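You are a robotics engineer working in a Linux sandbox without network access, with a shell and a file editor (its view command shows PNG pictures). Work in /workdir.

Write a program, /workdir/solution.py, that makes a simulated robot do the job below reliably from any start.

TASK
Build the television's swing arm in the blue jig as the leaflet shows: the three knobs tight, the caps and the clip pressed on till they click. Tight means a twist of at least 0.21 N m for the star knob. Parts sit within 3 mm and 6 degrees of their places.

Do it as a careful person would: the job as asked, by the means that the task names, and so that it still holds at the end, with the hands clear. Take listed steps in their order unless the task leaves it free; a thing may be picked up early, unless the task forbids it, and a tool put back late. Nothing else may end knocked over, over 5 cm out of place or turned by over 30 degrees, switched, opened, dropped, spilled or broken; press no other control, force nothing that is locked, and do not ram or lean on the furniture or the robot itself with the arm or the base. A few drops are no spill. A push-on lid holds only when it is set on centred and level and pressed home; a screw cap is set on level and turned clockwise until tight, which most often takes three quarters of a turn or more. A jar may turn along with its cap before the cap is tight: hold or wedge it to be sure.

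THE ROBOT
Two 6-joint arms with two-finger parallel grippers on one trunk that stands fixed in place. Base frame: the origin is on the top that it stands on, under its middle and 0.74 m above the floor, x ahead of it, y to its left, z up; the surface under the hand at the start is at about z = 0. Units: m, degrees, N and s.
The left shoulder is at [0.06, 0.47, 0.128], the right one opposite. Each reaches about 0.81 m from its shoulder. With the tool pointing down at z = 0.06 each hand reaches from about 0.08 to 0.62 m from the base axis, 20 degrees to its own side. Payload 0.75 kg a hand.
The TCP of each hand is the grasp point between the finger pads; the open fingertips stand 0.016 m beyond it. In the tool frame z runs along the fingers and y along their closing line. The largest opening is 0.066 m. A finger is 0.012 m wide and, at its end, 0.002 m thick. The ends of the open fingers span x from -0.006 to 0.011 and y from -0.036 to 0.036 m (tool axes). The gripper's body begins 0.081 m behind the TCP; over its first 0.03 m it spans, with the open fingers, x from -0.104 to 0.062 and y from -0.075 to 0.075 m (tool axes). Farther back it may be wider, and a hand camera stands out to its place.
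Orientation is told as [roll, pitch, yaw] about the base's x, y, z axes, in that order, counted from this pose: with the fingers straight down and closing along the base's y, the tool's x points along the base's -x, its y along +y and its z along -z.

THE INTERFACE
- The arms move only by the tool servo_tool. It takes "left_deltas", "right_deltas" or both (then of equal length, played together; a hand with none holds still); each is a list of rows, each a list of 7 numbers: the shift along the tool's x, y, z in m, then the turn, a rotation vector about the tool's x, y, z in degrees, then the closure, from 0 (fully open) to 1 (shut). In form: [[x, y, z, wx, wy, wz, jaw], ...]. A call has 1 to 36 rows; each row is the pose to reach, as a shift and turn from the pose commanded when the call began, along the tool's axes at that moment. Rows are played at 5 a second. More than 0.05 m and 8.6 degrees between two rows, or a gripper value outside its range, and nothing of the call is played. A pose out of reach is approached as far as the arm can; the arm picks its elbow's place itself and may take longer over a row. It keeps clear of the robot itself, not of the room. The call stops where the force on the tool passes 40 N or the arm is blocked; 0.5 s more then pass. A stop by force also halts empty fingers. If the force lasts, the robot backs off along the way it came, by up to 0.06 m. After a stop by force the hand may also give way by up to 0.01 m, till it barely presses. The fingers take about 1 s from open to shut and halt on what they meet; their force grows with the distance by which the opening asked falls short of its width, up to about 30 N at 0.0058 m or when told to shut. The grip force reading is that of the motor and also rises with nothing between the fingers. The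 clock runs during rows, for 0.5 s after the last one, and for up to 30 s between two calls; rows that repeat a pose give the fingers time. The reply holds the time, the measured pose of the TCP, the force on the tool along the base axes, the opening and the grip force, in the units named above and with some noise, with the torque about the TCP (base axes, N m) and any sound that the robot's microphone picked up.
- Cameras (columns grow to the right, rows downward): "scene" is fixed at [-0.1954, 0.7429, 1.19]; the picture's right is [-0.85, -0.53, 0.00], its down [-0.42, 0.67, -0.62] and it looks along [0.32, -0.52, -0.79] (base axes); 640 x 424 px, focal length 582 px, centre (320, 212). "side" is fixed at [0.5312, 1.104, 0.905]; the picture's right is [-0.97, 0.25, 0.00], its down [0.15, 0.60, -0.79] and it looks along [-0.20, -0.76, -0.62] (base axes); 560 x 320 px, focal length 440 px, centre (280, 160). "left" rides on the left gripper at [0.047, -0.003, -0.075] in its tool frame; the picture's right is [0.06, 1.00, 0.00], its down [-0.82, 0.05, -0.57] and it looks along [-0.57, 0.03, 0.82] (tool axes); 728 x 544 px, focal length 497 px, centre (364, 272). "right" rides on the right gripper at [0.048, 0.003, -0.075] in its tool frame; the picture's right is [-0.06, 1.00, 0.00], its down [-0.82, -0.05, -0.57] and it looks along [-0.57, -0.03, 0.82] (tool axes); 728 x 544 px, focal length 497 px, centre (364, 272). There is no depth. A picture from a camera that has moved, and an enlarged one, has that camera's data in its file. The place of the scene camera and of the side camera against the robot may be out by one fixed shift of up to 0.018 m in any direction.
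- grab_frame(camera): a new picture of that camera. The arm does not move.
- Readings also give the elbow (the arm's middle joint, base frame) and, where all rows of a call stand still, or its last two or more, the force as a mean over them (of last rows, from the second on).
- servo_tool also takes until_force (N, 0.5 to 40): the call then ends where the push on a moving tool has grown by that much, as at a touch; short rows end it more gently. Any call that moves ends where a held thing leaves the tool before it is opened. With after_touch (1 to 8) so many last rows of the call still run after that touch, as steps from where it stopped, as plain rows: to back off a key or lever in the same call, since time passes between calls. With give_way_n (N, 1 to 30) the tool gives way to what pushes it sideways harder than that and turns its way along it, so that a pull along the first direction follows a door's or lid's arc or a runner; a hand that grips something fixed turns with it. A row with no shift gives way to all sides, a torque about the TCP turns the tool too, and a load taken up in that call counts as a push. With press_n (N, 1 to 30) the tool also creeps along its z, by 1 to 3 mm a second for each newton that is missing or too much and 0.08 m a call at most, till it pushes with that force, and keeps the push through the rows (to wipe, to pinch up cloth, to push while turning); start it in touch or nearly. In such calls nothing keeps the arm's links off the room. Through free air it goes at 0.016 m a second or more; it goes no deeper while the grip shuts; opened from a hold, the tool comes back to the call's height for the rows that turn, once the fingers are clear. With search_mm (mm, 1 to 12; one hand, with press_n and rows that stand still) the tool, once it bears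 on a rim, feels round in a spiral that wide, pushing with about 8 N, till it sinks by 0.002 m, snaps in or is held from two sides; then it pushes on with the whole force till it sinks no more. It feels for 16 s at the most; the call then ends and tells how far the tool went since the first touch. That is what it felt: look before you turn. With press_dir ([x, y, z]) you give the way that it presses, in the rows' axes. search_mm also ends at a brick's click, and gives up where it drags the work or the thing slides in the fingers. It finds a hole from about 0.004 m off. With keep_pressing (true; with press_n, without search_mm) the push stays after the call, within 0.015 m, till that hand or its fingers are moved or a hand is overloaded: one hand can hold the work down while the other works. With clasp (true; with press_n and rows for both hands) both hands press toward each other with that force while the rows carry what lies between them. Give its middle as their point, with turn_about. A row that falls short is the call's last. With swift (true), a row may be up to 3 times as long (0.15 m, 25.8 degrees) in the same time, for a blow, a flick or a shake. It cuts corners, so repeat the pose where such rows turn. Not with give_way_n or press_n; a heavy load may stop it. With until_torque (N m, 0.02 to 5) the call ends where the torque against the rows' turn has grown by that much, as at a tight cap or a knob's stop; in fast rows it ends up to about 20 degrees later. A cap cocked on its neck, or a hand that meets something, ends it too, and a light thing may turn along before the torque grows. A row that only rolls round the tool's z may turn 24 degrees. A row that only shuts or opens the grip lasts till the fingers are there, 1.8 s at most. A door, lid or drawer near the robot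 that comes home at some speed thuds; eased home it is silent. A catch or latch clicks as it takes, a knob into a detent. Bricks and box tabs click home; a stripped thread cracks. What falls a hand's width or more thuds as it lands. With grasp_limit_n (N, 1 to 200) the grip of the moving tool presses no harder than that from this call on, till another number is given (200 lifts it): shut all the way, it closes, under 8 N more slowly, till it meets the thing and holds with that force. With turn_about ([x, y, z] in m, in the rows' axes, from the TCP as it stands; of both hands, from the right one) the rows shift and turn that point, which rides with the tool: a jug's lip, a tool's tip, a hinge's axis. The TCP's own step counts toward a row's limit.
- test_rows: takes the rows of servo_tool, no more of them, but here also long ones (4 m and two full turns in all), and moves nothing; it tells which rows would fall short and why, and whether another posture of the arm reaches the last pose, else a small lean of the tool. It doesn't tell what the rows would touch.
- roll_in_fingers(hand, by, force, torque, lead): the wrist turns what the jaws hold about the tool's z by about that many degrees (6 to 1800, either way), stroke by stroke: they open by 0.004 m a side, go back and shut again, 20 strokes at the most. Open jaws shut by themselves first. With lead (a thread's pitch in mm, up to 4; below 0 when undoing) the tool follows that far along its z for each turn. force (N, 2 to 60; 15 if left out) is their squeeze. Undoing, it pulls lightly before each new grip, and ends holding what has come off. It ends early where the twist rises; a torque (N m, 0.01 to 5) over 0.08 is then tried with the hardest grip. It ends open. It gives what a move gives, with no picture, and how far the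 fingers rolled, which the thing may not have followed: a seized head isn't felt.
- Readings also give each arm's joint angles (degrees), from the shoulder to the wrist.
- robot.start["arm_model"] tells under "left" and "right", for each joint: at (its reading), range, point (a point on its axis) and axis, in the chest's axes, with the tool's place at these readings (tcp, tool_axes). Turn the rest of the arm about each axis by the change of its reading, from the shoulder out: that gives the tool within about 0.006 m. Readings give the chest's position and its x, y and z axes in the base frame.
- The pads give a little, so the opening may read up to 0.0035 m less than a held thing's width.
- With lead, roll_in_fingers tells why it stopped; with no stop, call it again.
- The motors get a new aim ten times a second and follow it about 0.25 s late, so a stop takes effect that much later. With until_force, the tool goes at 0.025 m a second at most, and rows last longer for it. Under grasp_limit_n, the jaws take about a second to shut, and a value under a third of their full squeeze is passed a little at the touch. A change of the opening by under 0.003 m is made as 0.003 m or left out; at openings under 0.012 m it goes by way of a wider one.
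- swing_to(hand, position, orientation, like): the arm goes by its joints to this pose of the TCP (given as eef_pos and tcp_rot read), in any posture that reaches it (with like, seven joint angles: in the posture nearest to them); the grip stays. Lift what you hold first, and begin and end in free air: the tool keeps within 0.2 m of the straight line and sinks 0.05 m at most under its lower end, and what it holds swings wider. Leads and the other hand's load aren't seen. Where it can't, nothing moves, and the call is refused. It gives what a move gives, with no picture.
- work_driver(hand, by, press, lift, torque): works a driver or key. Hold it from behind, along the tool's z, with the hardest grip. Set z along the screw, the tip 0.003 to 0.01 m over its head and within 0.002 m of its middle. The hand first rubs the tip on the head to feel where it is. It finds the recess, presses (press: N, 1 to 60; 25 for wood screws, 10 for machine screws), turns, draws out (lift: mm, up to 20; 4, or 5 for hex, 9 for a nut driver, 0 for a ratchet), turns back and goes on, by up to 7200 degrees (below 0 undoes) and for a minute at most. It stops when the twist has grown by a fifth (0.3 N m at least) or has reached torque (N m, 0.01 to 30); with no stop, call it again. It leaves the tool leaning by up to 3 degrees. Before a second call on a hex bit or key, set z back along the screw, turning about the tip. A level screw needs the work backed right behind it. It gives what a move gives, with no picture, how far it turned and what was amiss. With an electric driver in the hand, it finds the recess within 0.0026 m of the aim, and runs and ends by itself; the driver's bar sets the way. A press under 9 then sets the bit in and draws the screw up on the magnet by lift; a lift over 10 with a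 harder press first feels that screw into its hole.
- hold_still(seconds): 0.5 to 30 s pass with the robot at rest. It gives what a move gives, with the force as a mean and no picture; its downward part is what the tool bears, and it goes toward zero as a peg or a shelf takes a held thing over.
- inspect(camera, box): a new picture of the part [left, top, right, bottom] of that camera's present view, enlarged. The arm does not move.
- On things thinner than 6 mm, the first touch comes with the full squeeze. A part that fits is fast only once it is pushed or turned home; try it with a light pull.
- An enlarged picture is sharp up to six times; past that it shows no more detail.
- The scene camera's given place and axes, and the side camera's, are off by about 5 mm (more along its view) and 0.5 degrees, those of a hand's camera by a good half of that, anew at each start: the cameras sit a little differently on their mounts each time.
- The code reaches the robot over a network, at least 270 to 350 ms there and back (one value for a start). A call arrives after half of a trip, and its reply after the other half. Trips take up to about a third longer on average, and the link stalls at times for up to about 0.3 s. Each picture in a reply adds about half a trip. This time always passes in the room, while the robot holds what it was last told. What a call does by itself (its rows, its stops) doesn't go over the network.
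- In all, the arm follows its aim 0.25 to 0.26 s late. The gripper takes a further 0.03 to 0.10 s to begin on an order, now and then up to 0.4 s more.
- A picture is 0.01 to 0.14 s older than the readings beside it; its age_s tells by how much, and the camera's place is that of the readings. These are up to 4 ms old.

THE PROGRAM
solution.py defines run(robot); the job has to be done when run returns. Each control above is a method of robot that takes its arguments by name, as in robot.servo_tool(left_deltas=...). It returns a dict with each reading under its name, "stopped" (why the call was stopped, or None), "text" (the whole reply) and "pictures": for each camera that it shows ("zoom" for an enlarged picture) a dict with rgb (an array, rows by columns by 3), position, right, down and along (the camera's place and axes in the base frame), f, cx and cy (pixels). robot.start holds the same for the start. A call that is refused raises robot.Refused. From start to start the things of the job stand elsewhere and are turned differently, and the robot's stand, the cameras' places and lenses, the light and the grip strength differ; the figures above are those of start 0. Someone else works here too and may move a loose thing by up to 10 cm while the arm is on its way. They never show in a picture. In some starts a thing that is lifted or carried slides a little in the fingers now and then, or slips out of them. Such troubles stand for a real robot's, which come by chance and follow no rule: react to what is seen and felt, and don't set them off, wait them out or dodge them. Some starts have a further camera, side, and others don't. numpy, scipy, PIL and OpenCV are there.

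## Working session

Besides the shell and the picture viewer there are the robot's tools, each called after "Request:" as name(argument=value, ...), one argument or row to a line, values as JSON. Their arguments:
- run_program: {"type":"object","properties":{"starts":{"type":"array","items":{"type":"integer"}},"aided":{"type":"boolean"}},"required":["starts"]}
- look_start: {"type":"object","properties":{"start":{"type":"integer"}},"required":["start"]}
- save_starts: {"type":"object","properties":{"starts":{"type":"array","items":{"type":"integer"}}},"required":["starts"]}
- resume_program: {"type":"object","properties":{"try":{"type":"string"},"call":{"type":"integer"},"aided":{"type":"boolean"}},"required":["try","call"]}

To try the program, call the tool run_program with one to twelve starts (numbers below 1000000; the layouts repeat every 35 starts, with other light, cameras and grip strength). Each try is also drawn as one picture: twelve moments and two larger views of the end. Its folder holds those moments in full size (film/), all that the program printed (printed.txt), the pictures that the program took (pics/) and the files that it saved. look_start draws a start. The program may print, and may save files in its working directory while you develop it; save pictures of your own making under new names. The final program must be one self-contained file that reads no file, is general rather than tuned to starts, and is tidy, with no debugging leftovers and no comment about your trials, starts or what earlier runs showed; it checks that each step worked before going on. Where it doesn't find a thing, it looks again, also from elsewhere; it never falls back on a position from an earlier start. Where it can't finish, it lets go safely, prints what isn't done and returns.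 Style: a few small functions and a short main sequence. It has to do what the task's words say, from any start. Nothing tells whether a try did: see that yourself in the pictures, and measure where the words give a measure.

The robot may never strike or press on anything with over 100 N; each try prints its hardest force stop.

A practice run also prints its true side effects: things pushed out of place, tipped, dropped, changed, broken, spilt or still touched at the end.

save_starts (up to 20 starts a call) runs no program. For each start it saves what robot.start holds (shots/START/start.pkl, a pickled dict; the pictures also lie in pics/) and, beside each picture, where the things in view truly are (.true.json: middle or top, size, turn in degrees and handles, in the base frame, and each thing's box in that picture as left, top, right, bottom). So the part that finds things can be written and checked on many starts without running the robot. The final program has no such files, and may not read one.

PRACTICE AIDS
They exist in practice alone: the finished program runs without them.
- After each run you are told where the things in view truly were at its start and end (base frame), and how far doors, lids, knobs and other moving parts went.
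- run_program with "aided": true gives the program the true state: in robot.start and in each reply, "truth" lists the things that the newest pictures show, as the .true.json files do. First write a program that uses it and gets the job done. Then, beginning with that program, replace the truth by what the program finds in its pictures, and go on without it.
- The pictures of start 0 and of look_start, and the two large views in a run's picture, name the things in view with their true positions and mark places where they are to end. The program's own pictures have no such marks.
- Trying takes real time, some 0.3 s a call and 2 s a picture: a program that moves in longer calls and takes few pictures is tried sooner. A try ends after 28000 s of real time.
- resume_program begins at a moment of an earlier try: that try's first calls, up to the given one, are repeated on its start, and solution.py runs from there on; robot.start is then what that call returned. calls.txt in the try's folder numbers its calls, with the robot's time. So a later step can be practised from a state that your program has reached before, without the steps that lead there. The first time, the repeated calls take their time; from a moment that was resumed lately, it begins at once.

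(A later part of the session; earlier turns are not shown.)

Request:
run_program(
  starts=[38,39,40,42,45,47,48,50,52,61,66,69],
  aided=true,
)

```text
start 38: the program ran to its end; ended at 2070 s after 840 calls; force stops 2, the hardest at 40 N; side effects: none; picture: runs/033_start38/film.png
truly, at the start (base frame, m): nylon washer middle [0.255, -0.441, 0.02], turned 74.0 degrees; flanged bush middle [0.427, -0.522, 0.012], turned 40.0 degrees; long arm middle [0.144, 0.049, 0.035], turned -144.0 degrees; steel washer middle [0.317, -0.458, 0.02], turned 74.0 degrees; nylon washer middle [0.237, -0.502, 0.02], turned 74.0 degrees; flanged bush middle [0.465, -0.45, 0.012], turned 78.0 degrees; short arm middle [0.106, 0.242, 0.035], turned 77.0 degrees; steel washer middle [0.299, -0.52, 0.02], turned 74.0 degrees; nylon washer middle [0.22, -0.564, 0.02], turned 74.0 degrees; flanged bush middle [0.535, -0.541, 0.012], turned -115.0 degrees; swivel head middle [0.255, 0.27, 0.02], turned 75.0 degrees; steel washer middle [0.282, -0.581, 0.02], turned 74.0 degrees; television plate middle [0.553, 0.167, 0.017], turned 105.0 degrees; star knob middle [0.214, -0.243, 0.009], turned 88.0 degrees; star knob middle [0.436, -0.207, 0.009], turned 148.0 degrees; star knob middle [0.478, -0.374, 0.009], turned 167.0 degrees
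truly, at the end (base frame, m): long arm middle [0.321, -0.062, 0.076], turned -104.0 degrees; short arm middle [0.328, -0.178, 0.106], turned -63.0 degrees; steel washer middle [0.353, -0.227, 0.124], turned 121.0 degrees; swivel head middle [0.337, -0.242, 0.119], turned -139.0 degrees; television plate middle [0.315, -0.26, 0.13], turned -139.0 degrees; star knob middle [0.338, 0.005, 0.075], turned 22.0 degrees; star knob middle [0.352, -0.227, 0.134], turned 169.0 degrees; star knob middle [0.304, -0.13, 0.105], turned 112.0 degrees; lock cap middle [0.305, -0.244, 0.136], turned 93.0 degrees; lock cap middle [0.33, -0.273, 0.136], turned 19.0 degrees; cable clip middle [0.321, -0.063, 0.063], turned -104.0 degrees; peg board middle [0.259, -0.51, 0.012], turned -105.0 degrees; plate stand middle [0.485, 0.244, 0.012], turned -75.0 degrees

start 39: the program ran to its end; ended at 2221 s after 884 calls; force stops 0; side effects: none; picture: runs/033_start39/film.png
truly, at the start (base frame, m): nylon washer middle [0.133, -0.214, 0.02], turned 98.0 degrees; flanged bush middle [0.513, 0.084, 0.012], turned -22.0 degrees; long arm middle [0.265, 0.513, 0.035], turned 125.0 degrees; steel washer middle [0.196, -0.205, 0.02], turned 98.0 degrees; nylon washer middle [0.141, -0.277, 0.02], turned 98.0 degrees; flanged bush middle [0.346, -0.318, 0.012], turned -39.0 degrees; short arm middle [0.184, 0.27, 0.035], turned -75.0 degrees; steel washer middle [0.205, -0.269, 0.02], turned 98.0 degrees; nylon washer middle [0.15, -0.34, 0.02], turned 98.0 degrees; flanged bush middle [0.494, -0.183, 0.012], turned -109.0 degrees; swivel head middle [0.403, 0.331, 0.02], turned -67.0 degrees; steel washer middle [0.213, -0.332, 0.02], turned 98.0 degrees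; television plate middle [0.586, 0.341, 0.013], turned -95.0 degrees; star knob middle [0.227, 0.088, 0.009], turned 13.0 degrees; star knob middle [0.346, -0.464, 0.009], turned 157.0 degrees; star knob middle [0.465, -0.263, 0.009], turned -120.0 degrees
truly, at the end (base frame, m): nylon washer middle [0.337, 0.205, 0.036], turned 74.0 degrees; flanged bush middle [0.338, 0.205, 0.05], turned -30.0 degrees; long arm middle [0.321, 0.138, 0.076], turned -104.0 degrees; steel washer middle [0.337, 0.205, 0.065], turned 75.0 degrees; nylon washer middle [0.305, 0.07, 0.065], turned -172.0 degrees; flanged bush middle [0.352, -0.029, 0.108], turned -29.0 degrees; short arm middle [0.328, 0.021, 0.106], turned -65.0 degrees; steel washer middle [0.305, 0.07, 0.094], turned 113.0 degrees; nylon washer middle [0.351, -0.029, 0.095], turned 81.0 degrees; swivel head middle [0.336, -0.043, 0.119], turned -139.0 degrees; steel washer middle [0.352, -0.029, 0.124], turned 95.0 degrees; television plate middle [0.315, -0.062, 0.13], turned -138.0 degrees; star knob middle [0.338, 0.205, 0.075], turned 90.0 degrees; star knob middle [0.305, 0.07, 0.105], turned -122.0 degrees; star knob middle [0.352, -0.029, 0.134], turned -176.0 degrees; lock cap middle [0.305, -0.046, 0.136], turned -28.0 degrees

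start 40: the program ran to its end; ended at 1500 s after 596 calls; force stops 0; side effects: none; picture: runs/033_start40/film.png
truly, at the start (base frame, m): nylon washer middle [0.26, -0.385, 0.02], turned 83.0 degrees; flanged bush middle [0.075, -0.333, 0.012], turned 27.0 degrees; long arm middle [0.365, 0.189, 0.035], turned -2.0 degrees; steel washer middle [0.324, -0.394, 0.02], turned 83.0 degrees; nylon washer middle [0.252, -0.449, 0.02], turned 83.0 degrees; flanged bush middle [0.178, -0.299, 0.012], turned 164.0 degrees; short arm middle [0.057, 0.26, 0.035], turned 70.0 degrees; steel washer middle [0.316, -0.457, 0.02], turned 83.0 degrees; nylon washer middle [0.244, -0.512, 0.02], turned 83.0 degrees; flanged bush middle [0.154, -0.111, 0.012], turned 174.0 degrees; swivel head middle [0.267, 0.294, 0.02], turned 140.0 degrees; steel washer middle [0.307, -0.521, 0.02], turned 83.0 degrees; television plate middle [0.25, 0.394, 0.011], turned -77.0 degrees; star knob middle [0.414, -0.205, 0.009], turned -149.0 degrees; star knob middle [0.406, -0.052, 0.009], turned 80.0 degrees; star knob middle [0.414, -0.412, 0.009], turned 165.0 degrees
truly, at the end (base frame, m): nylon washer middle [0.288, 0.055, 0.036], turned 163.0 degrees; flanged bush middle [0.301, -0.179, 0.108], turned -3.0 degrees; long arm middle [0.271, -0.013, 0.076], turned -104.0 degrees; steel washer middle [0.288, 0.054, 0.065], turned 141.0 degrees; nylon washer middle [0.254, -0.081, 0.065], turned 176.0 degrees; flanged bush middle [0.254, -0.081, 0.079], turned 169.0 degrees; short arm middle [0.277, -0.129, 0.106], turned -65.0 degrees; steel washer middle [0.254, -0.081, 0.094], turned 160.0 degrees; nylon washer middle [0.301, -0.179, 0.095], turned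 125.0 degrees; flanged bush middle [0.288, 0.055, 0.05], turned 176.0 degrees; swivel head middle [0.287, -0.192, 0.119], turned -139.0 degrees; steel washer middle [0.302, -0.178, 0.124], turned 126.0 degrees; television plate middle [0.25, 0.394, 0.011], turned -77.0 degrees; star knob middle [0.254, -0.081, 0.105], turned -162.0 degrees; star knob middle [0.301, -0.179, 0.134], turned -5.0 degrees; star knob middle [0.288, 0.055, 0.075], turned 172.0 degrees

start 42: the program ran to its end; ended at 2236 s after 920 calls; force stops 0; side effects: none; picture: runs/033_start42/film.png
truly, at the start (base frame, m): nylon washer middle [0.213, -0.214, 0.02], turned 97.0 degrees; flanged bush middle [0.483, -0.358, 0.012], turned -113.0 degrees; long arm middle [0.339, 0.34, 0.035], turned 6.0 degrees; steel washer middle [0.277, -0.207, 0.02], turned 97.0 degrees; nylon washer middle [0.221, -0.278, 0.02], turned 97.0 degrees; flanged bush middle [0.463, -0.04, 0.012], turned 67.0 degrees; short arm middle [0.109, 0.26, 0.035], turned -85.0 degrees; steel washer middle [0.285, -0.27, 0.02], turned 97.0 degrees; nylon washer middle [0.229, -0.341, 0.02], turned 97.0 degrees; flanged bush middle [0.425, -0.131, 0.012], turned -23.0 degrees; swivel head middle [0.535, 0.4, 0.02], turned -56.0 degrees; steel washer middle [0.292, -0.334, 0.02], turned 97.0 degrees; television plate middle [0.425, 0.207, 0.013], turned -94.0 degrees; star knob middle [0.39, -0.07, 0.009], turned 95.0 degrees; star knob middle [0.43, -0.201, 0.009], turned 65.0 degrees; star knob middle [0.096, -0.207, 0.009], turned 138.0 degrees
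truly, at the end (base frame, m): nylon washer middle [0.288, 0.205, 0.036], turned 99.0 degrees; long arm middle [0.271, 0.138, 0.076], turned -104.0 degrees; nylon washer middle [0.253, 0.07, 0.065], turned 141.0 degrees; flanged bush middle [0.288, 0.206, 0.05], turned -90.0 degrees; short arm middle [0.277, 0.021, 0.106], turned -64.0 degrees; steel washer middle [0.254, 0.07, 0.094], turned 172.0 degrees; flanged bush middle [0.302, -0.029, 0.108], turned -64.0 degrees; swivel head middle [0.287, -0.042, 0.119], turned -138.0 degrees; television plate middle [0.266, -0.062, 0.13], turned -138.0 degrees; star knob middle [0.301, -0.029, 0.134], turned 128.0 degrees; star knob middle [0.254, 0.07, 0.105], turned 60.0 degrees; star knob middle [0.288, 0.205, 0.075], turned 153.0 degrees; lock cap middle [0.281, -0.074, 0.136], turned -15.0 degrees; lock cap middle [0.255, -0.045, 0.136], turned 173.0 degrees; cable clip middle [0.271, 0.138, 0.063], turned 77.0 degrees; plate stand middle [0.417, 0.455, 0.012], turned -90.0 degrees

start 45: the program ran to its end; ended at 2121 s after 871 calls; force stops 3, the hardest at 40 N; side effects: none; picture: runs/033_start45/film.png
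truly, at the start (base frame, m): nylon washer middle [0.168, -0.218, 0.02], turned 104.0 degrees; flanged bush middle [0.481, -0.06, 0.012], turned 145.0 degrees; long arm middle [0.256, 0.345, 0.035], turned 163.0 degrees; steel washer middle [0.23, -0.202, 0.02], turned 104.0 degrees; nylon washer middle [0.184, -0.28, 0.02], turned 104.0 degrees; flanged bush middle [0.437, 0.103, 0.012], turned -153.0 degrees; short arm middle [0.208, 0.495, 0.035], turned 71.0 degrees; steel washer middle [0.246, -0.264, 0.02], turned 104.0 degrees; nylon washer middle [0.2, -0.342, 0.02], turned 104.0 degrees; flanged bush middle [0.334, -0.273, 0.012], turned 118.0 degrees; swivel head middle [0.378, 0.472, 0.02], turned -56.0 degrees; steel washer middle [0.262, -0.326, 0.02], turned 104.0 degrees; television plate middle [0.585, 0.365, 0.013], turned 139.0 degrees; star knob middle [0.334, -0.361, 0.009], turned -47.0 degrees; star knob middle [0.506, 0.064, 0.009], turned 124.0 degrees; star knob middle [0.503, -0.226, 0.009], turned 103.0 degrees
truly, at the end (base frame, m): nylon washer middle [0.338, 0.205, 0.036], turned 95.0 degrees; flanged bush middle [0.305, 0.07, 0.079], turned 146.0 degrees; long arm middle [0.322, 0.138, 0.076], turned -104.0 degrees; steel washer middle [0.305, 0.069, 0.094], turned 122.0 degrees; nylon washer middle [0.305, 0.069, 0.065], turned 136.0 degrees; flanged bush middle [0.338, 0.205, 0.05], turned -175.0 degrees; short arm middle [0.329, 0.02, 0.106], turned -65.0 degrees; steel washer middle [0.338, 0.204, 0.065], turned 118.0 degrees; nylon washer middle [0.352, -0.03, 0.095], turned 125.0 degrees; flanged bush middle [0.352, -0.03, 0.108], turned 138.0 degrees; swivel head middle [0.337, -0.043, 0.119], turned -138.0 degrees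; steel washer middle [0.352, -0.029, 0.124], turned 96.0 degrees; television plate middle [0.315, -0.061, 0.13], turned -138.0 degrees; star knob middle [0.338, 0.205, 0.075], turned 41.0 degrees; star knob middle [0.352, -0.03, 0.134], turned 4.0 degrees; star knob middle [0.305, 0.07, 0.105], turned 75.0 degrees

start 47: the program ran to its end; ended at 1776 s after 744 calls; force stops 0; side effects: none; picture: runs/033_start47/film.png
truly, at the start (base frame, m): nylon washer middle [0.251, -0.441, 0.02], turned 86.0 degrees; flanged bush middle [0.448, -0.335, 0.012], turned -34.0 degrees; long arm middle [0.109, -0.217, 0.035], turned -93.0 degrees; steel washer middle [0.315, -0.446, 0.02], turned 86.0 degrees; nylon washer middle [0.246, -0.505, 0.02], turned 86.0 degrees; flanged bush middle [0.479, -0.441, 0.012], turned 45.0 degrees; short arm middle [0.429, 0.073, 0.035], turned -2.0 degrees; steel washer middle [0.31, -0.509, 0.02], turned 86.0 degrees; nylon washer middle [0.241, -0.568, 0.02], turned 86.0 degrees; flanged bush middle [0.426, -0.503, 0.012], turned 10.0 degrees; swivel head middle [0.103, 0.29, 0.02], turned 4.0 degrees; steel washer middle [0.305, -0.573, 0.02], turned 86.0 degrees; television plate middle [0.157, 0.147, 0.013], turned 4.0 degrees; star knob middle [0.402, -0.235, 0.009], turned 12.0 degrees; star knob middle [0.439, -0.578, 0.009], turned 22.0 degrees; star knob middle [0.405, -0.708, 0.009], turned -12.0 degrees
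truly, at the end (base frame, m): nylon washer middle [0.288, -0.045, 0.036], turned -179.0 degrees; flanged bush middle [0.303, -0.278, 0.108], turned -24.0 degrees; long arm middle [0.272, -0.113, 0.076], turned -105.0 degrees; steel washer middle [0.288, -0.045, 0.065], turned 142.0 degrees; nylon washer middle [0.303, -0.279, 0.095], turned 136.0 degrees; flanged bush middle [0.289, -0.045, 0.05], turned 128.0 degrees; short arm middle [0.279, -0.229, 0.106], turned -64.0 degrees; steel washer middle [0.255, -0.181, 0.094], turned -152.0 degrees; nylon washer middle [0.255, -0.18, 0.065], turned -128.0 degrees; flanged bush middle [0.254, -0.18, 0.079], turned 81.0 degrees; swivel head middle [0.288, -0.291, 0.119], turned -139.0 degrees; steel washer middle [0.303, -0.278, 0.124], turned 151.0 degrees; television plate middle [0.267, -0.31, 0.13], turned -139.0 degrees; star knob middle [0.303, -0.278, 0.134], turned -12.0 degrees; star knob middle [0.288, -0.045, 0.075], turned 43.0 degrees; star knob middle [0.254, -0.181, 0.105], turned 62.0 degrees

start 48: the program ran to its end; ended at 2318 s after 932 calls; force stops 3, the hardest at 40 N; side effects: none; picture: runs/033_start48/film.png
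truly, at the start (base frame, m): nylon washer middle [0.242, -0.2, 0.02], turned 94.0 degrees; flanged bush middle [0.396, -0.198, 0.012], turned 150.0 degrees; long arm middle [0.204, 0.392, 0.035], turned -93.0 degrees; steel washer middle [0.306, -0.196, 0.02], turned 94.0 degrees; nylon washer middle [0.246, -0.264, 0.02], turned 94.0 degrees; flanged bush middle [0.474, -0.217, 0.012], turned 158.0 degrees; short arm middle [0.215, 0.185, 0.035], turned -114.0 degrees; steel washer middle [0.31, -0.259, 0.02], turned 94.0 degrees; nylon washer middle [0.25, -0.327, 0.02], turned 94.0 degrees; flanged bush middle [0.428, -0.342, 0.012], turned -78.0 degrees; swivel head middle [0.349, 0.441, 0.02], turned -3.0 degrees; steel washer middle [0.314, -0.323, 0.02], turned 94.0 degrees; television plate middle [0.358, 0.319, 0.011], turned -90.0 degrees; star knob middle [0.156, -0.236, 0.009], turned 83.0 degrees; star knob middle [0.533, -0.122, 0.009], turned 48.0 degrees; star knob middle [0.584, -0.223, 0.009], turned -105.0 degrees
truly, at the end (base frame, m): nylon washer middle [0.338, 0.205, 0.036], turned 85.0 degrees; flanged bush middle [0.305, 0.07, 0.079], turned 161.0 degrees; long arm middle [0.322, 0.138, 0.076], turned -104.0 degrees; steel washer middle [0.305, 0.07, 0.094], turned -38.0 degrees; nylon washer middle [0.354, -0.029, 0.095], turned 103.0 degrees; flanged bush middle [0.338, 0.205, 0.049], turned -116.0 degrees; short arm middle [0.329, 0.02, 0.106], turned -64.0 degrees; steel washer middle [0.337, 0.205, 0.065], turned 118.0 degrees; nylon washer middle [0.305, 0.07, 0.065], turned 144.0 degrees; flanged bush middle [0.353, -0.03, 0.108], turned -49.0 degrees; swivel head middle [0.338, -0.042, 0.119], turned -140.0 degrees; steel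 washer middle [0.354, -0.029, 0.124], turned 73.0 degrees; television plate middle [0.316, -0.061, 0.13], turned -140.0 degrees; star knob middle [0.338, 0.205, 0.075], turned -168.0 degrees; star knob middle [0.353, -0.029, 0.134], turned -71.0 degrees; star knob middle [0.304, 0.07, 0.105], turned -66.0 degrees

start 50: the program ran to its end; ended at 2090 s after 864 calls; force stops 0; side effects: none; picture: runs/033_start50/film.png
truly, at the start (base frame, m): nylon washer middle [0.132, -0.192, 0.02], turned 113.0 degrees; flanged bush middle [0.347, -0.371, 0.012], turned 88.0 degrees; long arm middle [0.143, 0.193, 0.035], turned 115.0 degrees; steel washer middle [0.191, -0.167, 0.02], turned 113.0 degrees; nylon washer middle [0.157, -0.251, 0.02], turned 113.0 degrees; flanged bush middle [0.598, -0.303, 0.012], turned 27.0 degrees; short arm middle [0.439, 0.206, 0.035], turned 100.0 degrees; steel washer middle [0.216, -0.225, 0.02], turned 113.0 degrees; nylon washer middle [0.182, -0.31, 0.02], turned 113.0 degrees; flanged bush middle [0.424, -0.381, 0.012], turned -138.0 degrees; swivel head middle [0.258, 0.452, 0.02], turned 36.0 degrees; steel washer middle [0.241, -0.284, 0.02], turned 113.0 degrees; television plate middle [0.313, 0.263, 0.011], turned -44.0 degrees; star knob middle [0.181, -0.043, 0.009], turned 105.0 degrees; star knob middle [0.373, -0.319, 0.009], turned 28.0 degrees; star knob middle [0.37, -0.467, 0.009], turned 43.0 degrees
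truly, at the end (base frame, m): nylon washer middle [0.304, -0.032, 0.065], turned 98.0 degrees; long arm middle [0.322, 0.037, 0.076], turned -104.0 degrees; steel washer middle [0.338, 0.105, 0.065], turned 119.0 degrees; nylon washer middle [0.338, 0.105, 0.036], turned 109.0 degrees; flanged bush middle [0.338, 0.105, 0.049], turned 154.0 degrees; short arm middle [0.329, -0.079, 0.106], turned -64.0 degrees; steel washer middle [0.353, -0.128, 0.124], turned 62.0 degrees; nylon washer middle [0.353, -0.128, 0.095], turned 81.0 degrees; flanged bush middle [0.353, -0.129, 0.108], turned -120.0 degrees; swivel head middle [0.337, -0.141, 0.119], turned -140.0 degrees; steel washer middle [0.305, -0.031, 0.094], turned 131.0 degrees; television plate middle [0.315, -0.159, 0.13], turned -140.0 degrees; star knob middle [0.338, 0.105, 0.075], turned 90.0 degrees; star knob middle [0.305, -0.031, 0.105], turned -11.0 degrees; star knob middle [0.353, -0.128, 0.134], turned 51.0 degrees; lock cap middle [0.305, -0.143, 0.136], turned 43.0 degrees

start 52: the program ran to its end; ended at 2362 s after 991 calls; force stops 1, the hardest at 40 N; side effects: none; picture: runs/033_start52/film.png
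truly, at the start (base frame, m): nylon washer middle [0.211, -0.164, 0.02], turned 52.0 degrees; flanged bush middle [0.376, -0.198, 0.012], turned 170.0 degrees; long arm middle [0.446, 0.309, 0.035], turned -40.0 degrees; steel washer middle [0.261, -0.204, 0.02], turned 52.0 degrees; nylon washer middle [0.171, -0.214, 0.02], turned 52.0 degrees; flanged bush middle [0.209, -0.092, 0.012], turned -77.0 degrees; short arm middle [0.158, 0.243, 0.035], turned -35.0 degrees; steel washer middle [0.221, -0.254, 0.02], turned 52.0 degrees; nylon washer middle [0.131, -0.265, 0.02], turned 52.0 degrees; flanged bush middle [0.531, -0.155, 0.012], turned 137.0 degrees; swivel head middle [0.232, 0.405, 0.02], turned -153.0 degrees; steel washer middle [0.181, -0.304, 0.02], turned 52.0 degrees; television plate middle [0.457, 0.402, 0.011], turned -109.0 degrees; star knob middle [0.471, -0.034, 0.009], turned 46.0 degrees; star knob middle [0.567, -0.348, 0.009], turned 100.0 degrees; star knob middle [0.448, -0.101, 0.009], turned -126.0 degrees
truly, at the end (base frame, m): nylon washer middle [0.304, 0.07, 0.065], turned 31.0 degrees; flanged bush middle [0.353, -0.028, 0.108], turned 177.0 degrees; long arm middle [0.321, 0.138, 0.076], turned -104.0 degrees; steel washer middle [0.338, 0.205, 0.065], turned 28.0 degrees; flanged bush middle [0.338, 0.205, 0.05], turned -66.0 degrees; short arm middle [0.329, 0.021, 0.106], turned -64.0 degrees; steel washer middle [0.305, 0.07, 0.094], turned -123.0 degrees; nylon washer middle [0.353, -0.029, 0.095], turned 11.0 degrees; flanged bush middle [0.304, 0.07, 0.079], turned 166.0 degrees; swivel head middle [0.338, -0.042, 0.119], turned -138.0 degrees; television plate middle [0.317, -0.061, 0.13], turned -139.0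 degrees; star knob middle [0.353, -0.028, 0.134], turned 11.0 degrees; star knob middle [0.304, 0.07, 0.105], turned 166.0 degrees; star knob middle [0.338, 0.205, 0.075], turned -67.0 degrees; lock cap middle [0.306, -0.044, 0.136], turned 154.0 degrees; cable clip middle [0.321, 0.138, 0.063], turned 76.0 degrees

start 61: the program ran to its end; ended at 2290 s after 932 calls; force stops 3, the hardest at 40 N; side effects: none; picture: runs/033_start61/film.png
truly, at the start (base frame, m): nylon washer middle [0.276, -0.217, 0.02], turned 83.0 degrees; flanged bush middle [0.486, 0.021, 0.012], turned -68.0 degrees; long arm middle [0.242, 0.571, 0.035], turned 79.0 degrees; steel washer middle [0.34, -0.224, 0.02], turned 83.0 degrees; nylon washer middle [0.269, -0.28, 0.02], turned 83.0 degrees; flanged bush middle [0.277, -0.459, 0.012], turned 155.0 degrees; short arm middle [0.093, 0.1, 0.035], turned 20.0 degrees; steel washer middle [0.333, -0.287, 0.02], turned 83.0 degrees; nylon washer middle [0.262, -0.344, 0.02], turned 83.0 degrees; flanged bush middle [0.157, -0.133, 0.012], turned 15.0 degrees; swivel head middle [0.419, 0.578, 0.02], turned 14.0 degrees; steel washer middle [0.325, -0.351, 0.02], turned 83.0 degrees; television plate middle [0.431, 0.458, 0.013], turned 178.0 degrees; star knob middle [0.139, -0.225, 0.009], turned -121.0 degrees; star knob middle [0.508, -0.196, 0.009], turned -78.0 degrees; star knob middle [0.428, -0.431, 0.009], turned -32.0 degrees
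truly, at the end (base frame, m): flanged bush middle [0.305, 0.07, 0.079], turned -84.0 degrees; long arm middle [0.321, 0.138, 0.076], turned -104.0 degrees; steel washer middle [0.305, 0.071, 0.094], turned 137.0 degrees; nylon washer middle [0.304, 0.07, 0.065], turned 87.0 degrees; short arm middle [0.329, 0.021, 0.106], turned -65.0 degrees; swivel head middle [0.336, -0.043, 0.119], turned -135.0 degrees; steel washer middle [0.351, -0.028, 0.124], turned 89.0 degrees; television plate middle [0.316, -0.063, 0.13], turned -135.0 degrees; star knob middle [0.338, 0.205, 0.075], turned -87.0 degrees; star knob middle [0.352, -0.029, 0.134], turned -110.0 degrees; star knob middle [0.304, 0.071, 0.105], turned 10.0 degrees; lock cap middle [0.304, -0.048, 0.136], turned -119.0 degrees; lock cap middle [0.331, -0.075, 0.136], turned 49.0 degrees; cable clip middle [0.321, 0.138, 0.063], turned -103.0 degrees; peg board middle [0.292, -0.291, 0.012], turned -96.0 degrees; plate stand middle [0.471, 0.46, 0.012], turned -88.0 degrees

start 66: the program ran to its end; ended at 2208 s after 902 calls; force stops 3, the hardest at 40 N; side effects: none; picture: runs/033_start66/film.png
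truly, at the start (base frame, m): nylon washer middle [0.196, -0.261, 0.02], turned 85.0 degrees; flanged bush middle [0.418, 0.065, 0.012], turned 165.0 degrees; long arm middle [0.133, -0.102, 0.035], turned -107.0 degrees; steel washer middle [0.26, -0.266, 0.02], turned 85.0 degrees; nylon washer middle [0.191, -0.325, 0.02], turned 85.0 degrees; flanged bush middle [0.413, -0.369, 0.012], turned -138.0 degrees; short arm middle [0.125, 0.201, 0.035], turned 116.0 degrees; steel washer middle [0.254, -0.33, 0.02], turned 85.0 degrees; nylon washer middle [0.185, -0.388, 0.02], turned 85.0 degrees; flanged bush middle [0.525, -0.265, 0.012], turned 161.0 degrees; swivel head middle [0.271, 0.348, 0.02], turned 122.0 degrees; steel washer middle [0.249, -0.394, 0.02], turned 85.0 degrees; television plate middle [0.525, 0.339, 0.013], turned -32.0 degrees; star knob middle [0.424, 0.127, 0.009], turned -106.0 degrees; star knob middle [0.451, -0.078, 0.009], turned -156.0 degrees; star knob middle [0.425, -0.262, 0.009], turned 25.0 degrees
truly, at the end (base frame, m): nylon washer middle [0.254, 0.018, 0.065], turned 98.0 degrees; flanged bush middle [0.288, 0.155, 0.049], turned -174.0 degrees; long arm middle [0.271, 0.086, 0.076], turned -104.0 degrees; steel washer middle [0.287, 0.155, 0.065], turned 98.0 degrees; nylon washer middle [0.288, 0.155, 0.036], turned 118.0 degrees; flanged bush middle [0.254, 0.018, 0.079], turned -89.0 degrees; short arm middle [0.278, -0.031, 0.106], turned -64.0 degrees; steel washer middle [0.254, 0.018, 0.094], turned 117.0 degrees; nylon washer middle [0.303, -0.08, 0.095], turned 129.0 degrees; flanged bush middle [0.303, -0.08, 0.108], turned -131.0 degrees; swivel head middle [0.288, -0.092, 0.119], turned -139.0 degrees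; steel washer middle [0.303, -0.079, 0.124], turned 132.0 degrees; television plate middle [0.267, -0.111, 0.13], turned -140.0 degrees; star knob middle [0.288, 0.155, 0.075], turned -163.0 degrees; star knob middle [0.303, -0.08, 0.134], turned 128.0 degrees; star knob middle [0.254, 0.018, 0.105], turned 28.0 degrees

start 69: the program ran to its end; ended at 1946 s after 830 calls; force stops 0; side effects: none; picture: runs/033_start69/film.png
truly, at the start (base frame, m): nylon washer middle [0.208, -0.308, 0.02], turned 93.0 degrees; flanged bush middle [0.21, -0.075, 0.012], turned -119.0 degrees; long arm middle [0.128, 0.179, 0.035], turned 78.0 degrees; steel washer middle [0.272, -0.305, 0.02], turned 93.0 degrees; nylon washer middle [0.211, -0.372, 0.02], turned 93.0 degrees; flanged bush middle [0.459, -0.081, 0.012], turned 131.0 degrees; short arm middle [0.382, 0.497, 0.035], turned 173.0 degrees; steel washer middle [0.275, -0.369, 0.02], turned 93.0 degrees; nylon washer middle [0.214, -0.436, 0.02], turned 93.0 degrees; flanged bush middle [0.093, -0.121, 0.012], turned -30.0 degrees; swivel head middle [0.278, 0.337, 0.02], turned -73.0 degrees; steel washer middle [0.278, -0.433, 0.02], turned 93.0 degrees; television plate middle [0.564, 0.336, 0.013], turned 162.0 degrees; star knob middle [0.469, 0.013, 0.009], turned -150.0 degrees; star knob middle [0.47, -0.298, 0.009], turned -43.0 degrees; star knob middle [0.42, -0.411, 0.009], turned 36.0 degrees
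truly, at the end (base frame, m): nylon washer middle [0.337, 0.105, 0.036], turned 98.0 degrees; long arm middle [0.321, 0.036, 0.076], turned -104.0 degrees; steel washer middle [0.337, 0.105, 0.065], turned 117.0 degrees; nylon washer middle [0.303, -0.032, 0.065], turned 141.0 degrees; flanged bush middle [0.354, -0.13, 0.108], turned 120.0 degrees; short arm middle [0.329, -0.081, 0.106], turned -64.0 degrees; steel washer middle [0.353, -0.13, 0.124], turned 122.0 degrees; nylon washer middle [0.353, -0.13, 0.095], turned 120.0 degrees; flanged bush middle [0.304, -0.032, 0.079], turned -41.0 degrees; swivel head middle [0.339, -0.142, 0.119], turned -141.0 degrees; steel washer middle [0.305, -0.032, 0.094], turned -165.0 degrees; television plate middle [0.317, -0.16, 0.13], turned -141.0 degrees; star knob middle [0.354, -0.13, 0.134], turned 72.0 degrees; star knob middle [0.304, -0.032, 0.105], turned -45.0 degrees; star knob middle [0.338, 0.105, 0.075], turned 104.0 degrees; lock cap middle [0.307, -0.143, 0.136], turned -97.0 degrees
```

```bash
cd /workdir; ls runs | tail -15; python3 dev/sm.py 033 2>&1 | tail -60
```

```text
031_start33
031_start6
032_start37
033_start38
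033_start39
033_start40
033_start42
033_start45
033_start47
033_start48
033_start50
033_start52
033_start61
033_start66
033_start69
033_start38 [19] bu1@78:{92 above its post}gw. K1@179:FwF.. st2@371:w.. bu3@486:S{493 has got lost}w. PL@645:rwuw. OK
033_start39 [19] PL@661:ww. c1@706:{718 in the fingers}gw. OK
033_start40 [15] st2@323:w.. PL@581:o{588 has got lost}{595 the plate over}{595 the plate over}{595 the plate over}{595 the plate over}{595 the plate over}{595 the plate over}{595 the plate over} !!<run_path>.Trouble: no hand can turn the plate over
033_start42 [19] bu1@101:{107 has got lost}w. SA@361:S{372 has got lost}w. st2@406:w{431 in the fingers}gw. HD@593:ww. OK
033_start45 [19] SA@310:rwF. st2@355:{366 does not reach}gw. K3@605:rwF. c1@724:wF. OK
033_start47 [19] HD@442:rS{451 has got lost}rw. PL@577:rwuw. OK
033_start48 [19] st2@368:w...{396 does not reach}. PL@722:ow. CL@839:{839 to its place}{839 to its place}{839 to its place}rFFF{851 at the clip}rrw. OK
033_start50 [19] bu1@96:{99 has got lost}{116 does not reach}gw. st1@173:rww. PL@646:oruw. OK
033_start52 [19] LA@125:ow. st1@177:rww. st2@398:w...{427 does not reach}. st3@667:Fw{692 in the fingers}g{711 in the fingers}gw. OK
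033_start61 [19] PL@652:orw. c2@766:wwww. END@918:FFF !!<run_path>.Trouble: the right hand does not get at the swivel head
033_start66 [19] SA@306:wFwFww{377 not go on}gw. HD@580:rS{607 has got lost}w. PL@720:Fw. OK
033_start69 [19] K1@183:r{204 has got lost}w. PL@646:ruw. OK
```

```bash
cd /workdir; grep -H -i "askew" runs/033_start*/log.txt; for d in runs/033_start*; do echo $d $(grep -c "heard: snap" $d/replies.txt) $(grep -c -i "thud" $d/replies.txt) $(grep -c TROUBLE $d/log.txt) $(grep -c Traceback $d/printed.txt); done; tail -30 runs/033_start40/log.txt; cat runs/033_start40/printed.txt | tail
```

```text
runs/033_start38/log.txt:[839 2064s] askew 1.377
runs/033_start39/log.txt:[718 1775s] TROUBLE the cap sits askew in the fingers
runs/033_start39/log.txt:[882 2213s] askew 1.2186
runs/033_start42/log.txt:[431 1045s] TROUBLE the steel washer sits askew in the fingers
runs/033_start42/log.txt:[907 2209s] askew 3.7501
runs/033_start42/log.txt:[918 2228s] askew 2.1941
runs/033_start45/log.txt:[869 2113s] askew -0.014
runs/033_start47/log.txt:[743 1772s] askew 1.0168
runs/033_start48/log.txt:[930 2310s] askew -0.7331
runs/033_start50/log.txt:[863 2085s] askew 0.3929
runs/033_start52/log.txt:[692 1658s] TROUBLE the steel washer sits askew in the fingers
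runs/033_start52/log.txt:[711 1696s] TROUBLE the steel washer sits askew in the fingers
runs/033_start52/log.txt:[989 2354s] askew 2.1088
runs/033_start61/log.txt:[922 2262s] askew 3.9603
runs/033_start66/log.txt:[900 2201s] askew 1.0471
runs/033_start69/log.txt:[829 1941s] askew 0.5717
runs/033_start38 3 0 2 0
runs/033_start39 3 0 1 0
runs/033_start40 0 0 8 0
runs/033_start42 3 0 3 0
runs/033_start45 3 0 1 0
runs/033_start47 3 0 1 0
runs/033_start48 3 0 5 0
runs/033_start50 3 0 2 0
runs/033_start52 3 0 3 0
runs/033_start61 3 0 0 0
runs/033_start66 3 0 2 0
runs/033_start69 3 0 1 0
[581 1442s]   TRUE star knob [0.301, -0.179, 0.134] -5.0 tilt 0 [0.125, 0.143] ERR [-2.3  2.9  0.5]
[581 1442s] SAVED 15 built
[581 1442s] turn over [(np.float64(-9.8), 'right', 44, 62), (np.float64(-12.4), 'right', 35, 62), (np.float64(-8.4), 'right', 65, 62), (np.float64(-7.9), 'right', 55, 62)]
[584 1452s] a_pinch [ -1.342  27.297 100.033  63.145  62.435 -18.258]
[586 1456s] pinch [ 0.1 -0.2 -0.8 -0.  -0.2  0. ] [-11.9  -1.2   4.7]
[588 1461s] TROUBLE the plate has got lost
[595 1476s] plate [([0.749, -0.271, 0.007], 0.55)]
[595 1476s] TROUBLE no hand can turn the plate over
[595 1476s] TROUBLE no hand can turn the plate over
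[595 1476s] TROUBLE no hand can turn the plate over
[595 1476s] TROUBLE no hand can turn the plate over
[595 1476s] TROUBLE no hand can turn the plate over
[595 1476s] TROUBLE no hand can turn the plate over
[595 1476s] TROUBLE no hand can turn the plate over
[595 1476s] Traceback (most recent call last):
  File "solution.py", line 1811, in run
    for job in list(jobs())[len(cell.built)-1:]: install(cell,job)
                                                 ~~~~~~~^^^^^^^^^^
  File "solution.py", line 1699, in install
    advance(cell, job)
    ~~~~~~~^^^^^^^^^^^
  File "solution.py", line 1677, in advance
    return turn_over(cell, plate)
  File "solution.py", line 1402, in turn_over
    hand, grip, start, end = plan_turn_over(cell, plate)
                             ~~~~~~~~~~~~~~^^^^^^^^^^^^^
  File "solution.py", line 1395, in plan_turn_over
    raise Trouble("no hand can turn the plate over")
<run_path>.Trouble: no hand can turn the plate over
```

```bash
cd /workdir; cat src/70_handle.py
```

```text
# ---------------------------------------------------------------- taking and leaving

def sight(cell, hand, thing, pose, grip):
    """Takes the hand to just behind the grip and looks whether, and exactly how, the thing lies there."""
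    hand.opening = OPEN
    cell.travel(hand, pose @ grip @ shift(z=-HOVER))
    view = cell.look(hand, thing)
    seen, _ = max((slide(view, thing.shape, spun(thing.shape, pose, yaw), .012) for yaw in (0, -3, 3)), key=second)
    seen, score = best_fit([view], thing.shape, seen, (2, 2, 2, .5, .5, 4))
    SHOW('take', view, [(thing.shape, seen)], score, g6(pose, seen))  #D
    if score < .45:
        raise Lost(thing)
    thing.move_to(seen)


def seize(hand, thing, grip):
    """Comes down on the thing and grips it."""
    tool, floor = thing.pose @ grip, min(0, carry(thing.pose, thing.shape.points)[:, 2].min()) - MM
    tool = shift(z=max(0, floor - carry(tool, gripper_points(0)[0])[:, 2].min())) @ tool
    hand.opening = opening_for(thing.name, TO_TAKE)
    if not hand.descend(tool, (.02, .005), 2 * MM) or norm(gap(tool, hand.pose)[:3]) > .0065:
        LOG('missed', g6(tool, hand.pose))  #D
        raise Trouble(f"the {hand.side} hand does not get at the {thing.name}")
    hand.gripped = hand.set_jaws(0)
    LOG('width', hand.width, g6(tool, hand.pose))  #D
    if not -.005 < hand.width - opening_for(thing.name, 0) < .004:
        hand.set_jaws(hand.width + TO_TAKE)
        raise Lost(thing)
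    hand.part, hand.held = thing, inv(hand.pose) @ thing.pose
    hand.held = shift(y=-carry(hand.held, np.array(GRIPS[thing.name][0]) * MM)[1]) @ hand.held


def take(cell, step):
    sight(cell, step.hand, step.thing, step.start, step.grip)
    seize(step.hand, step.thing, step.grip)
    step.hand.rise(HOVER)


def sight_held(hand, view):
    """Measures how the part sits in the fingers, in which it may have slid. Tells whether it shows there."""
    guess, fits = hand.pose @ hand.held, []
    for give in (1, 2.5, 5):
        if all(score < .5 for _, score in fits):
            pose, score = best_fit([view], hand.part.shape, guess, (2 * give, .4, 2 * give, 1, 5 * give, 2), hand.pose @ PAD)
            fits.append((pose, score - .02 * (give - 1)))
    pose, score = max(fits, key=second)
    SHOW('held', view, [(hand.part.shape, pose)], score, g6(hand.held, inv(hand.pose) @ pose))  #D
    TRUE(hand.part.name, pose[:3, 3])  #D
    if score > .3:
        hand.held = inv(hand.pose) @ pose
        hand.part.move_to(pose)
    return score > .3


def leave(hand, thing):
    """Opens the fingers a little and rises."""
    hand.part = None
    thing.move_to(hand.pose @ hand.held)
    hand.set_jaws(opening_for(thing.name, TO_LEAVE))
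    hand.rise(HOVER)


def lay_down(cell, hand, end):
    thing = hand.part
    cell.travel(hand, shift(z=HOVER) @ end @ inv(hand.held))
    sight_held(hand, cell.look(hand, thing))
    hand.descend(shift(z=-MM) @ end @ inv(hand.held), (.02, .006), 3 * MM)
    LOG('laid', g6(end, hand.pose @ hand.held))  #D
    leave(hand, thing)
    thing.move_to(end)


def let_go(cell, hand):
    """Lays down what the hand holds: as it usually lies if the hand can do that, and else as it hangs."""
    thing, rests = hand.part, rest_poses(cell, hand.part)
    ends = [(pose @ turn(z=yaw), 0) for pose in rests for yaw in range(0, 360, KINDS[thing.name].period or 20)]
    ends += [(shift(*carry(pose, thing.shape.middle)[:2]) @ turn(z=yaw) @ lying(thing.name, rotation_of(thing.pose)), -3)
             for pose in rests[::3] for yaw in range(0, 360, 45)]
    hold = best_tool(cell, hand, thing, [(end @ inv(hand.held), own) for end, own in ends], opening_for(thing.name, TO_LEAVE))
    LOG('let go', thing.name, hold and hold.worth)  #D
    if hold:
        lay_down(cell, hand, hold.pose @ hand.held)
    else:
        cell.travel(hand, shift(z=-.1) @ hand.home)
        hand.lower(.14, 10)
        leave(hand, thing)


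def plan_turn_over(cell, plate):
    """The best hand, grip and tool poses to pinch the plate by an edge and to set it down aslant, tab up."""
    rests = [(pose, max([hold.worth for hold in holds(cell, plate, pose, 360).values()], default=-99))
             for pose in rest_poses(cell, plate)]
    plans = []
    for hand, (angle, half), side in itertools.product(cell.hands, ((0, 48), (180, 48), (90, 57), (-90, 57)), (90, -90)):
        hinge = SHEET_MIDDLE @ turn(x=angle) @ at(z=-half)
        pinches = {skew: hinge @ at(0, 0, 2 * half - 11) @ turn(y=skew) @ turn(z=side) @ DOWN @ inv(PAD) for skew in range(0, 51, 10)}
        starts = [(plate.pose @ pinch, -(skew / 25) ** 2) for skew, pinch in pinches.items()]
        ends = [(shift(z=.002) @ pose @ hinge @ turn(y=-slant) @ inv(hinge) @ pinches[0], worth - slant / 10)
                for pose, worth in rests for slant in (28, 36, 48)]
        start = best_tool(cell, hand, plate, starts, PINCH)
        end = start and best_tool(cell, hand, plate, ends, OPEN)
        if end:
            plans.append((start.worth + end.worth, hand, pinches[0], start.pose, end.pose))
    if not plans:
        raise Trouble("no hand can turn the plate over")
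    LOG('turn over', [(round(p[0], 1), p[1].side, round(lean_of(p[3])), round(lean_of(p[4]))) for p in plans])  #D
    return max(plans, key=first)[1:]


def turn_over(cell, plate):
    """Turns a plate over that lies on its tab."""
    hand, grip, start, end = plan_turn_over(cell, plate)
    hand.opening = PINCH
    cell.travel(hand, start @ shift(z=-HOVER))
    SHOW('pinch', cell.look(hand, plate), [(plate.shape, plate.pose)], hand.joints)  #D
    for back in (.02, 0):
        hand.glide(start @ shift(z=-back))
    LOG('pinch', g6(start, hand.pose), hand.force)  #D
    if hand.set_jaws(0) < MM:
        hand.set_jaws(PINCH)
        raise Lost(plate)
    LOG('width', hand.width, g6(start, hand.pose), hand.force)  #D
    hand.part, hand.held, hand.gripped = plate, inv(grip), 0
    hand.follow(hand.ascent(hand.pose, .13), .2)
    SHOW('pinched', cell.look(hand, plate), [(plate.shape, plate.pose)], hand.width)  #D
    cell.travel(hand, shift(z=HOVER) @ end)
    hand.descend(end, (.02, .006), 4 * MM)
    SHOW('slant', cell.look(hand, plate), [(plate.shape, plate.pose)], hand.width, hand.force)  #D
    hand.part = None
    hand.set_jaws(OPEN)
    hand.glide(hand.pose @ shift(z=-HOVER))
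    cell.find_again(plate)
```

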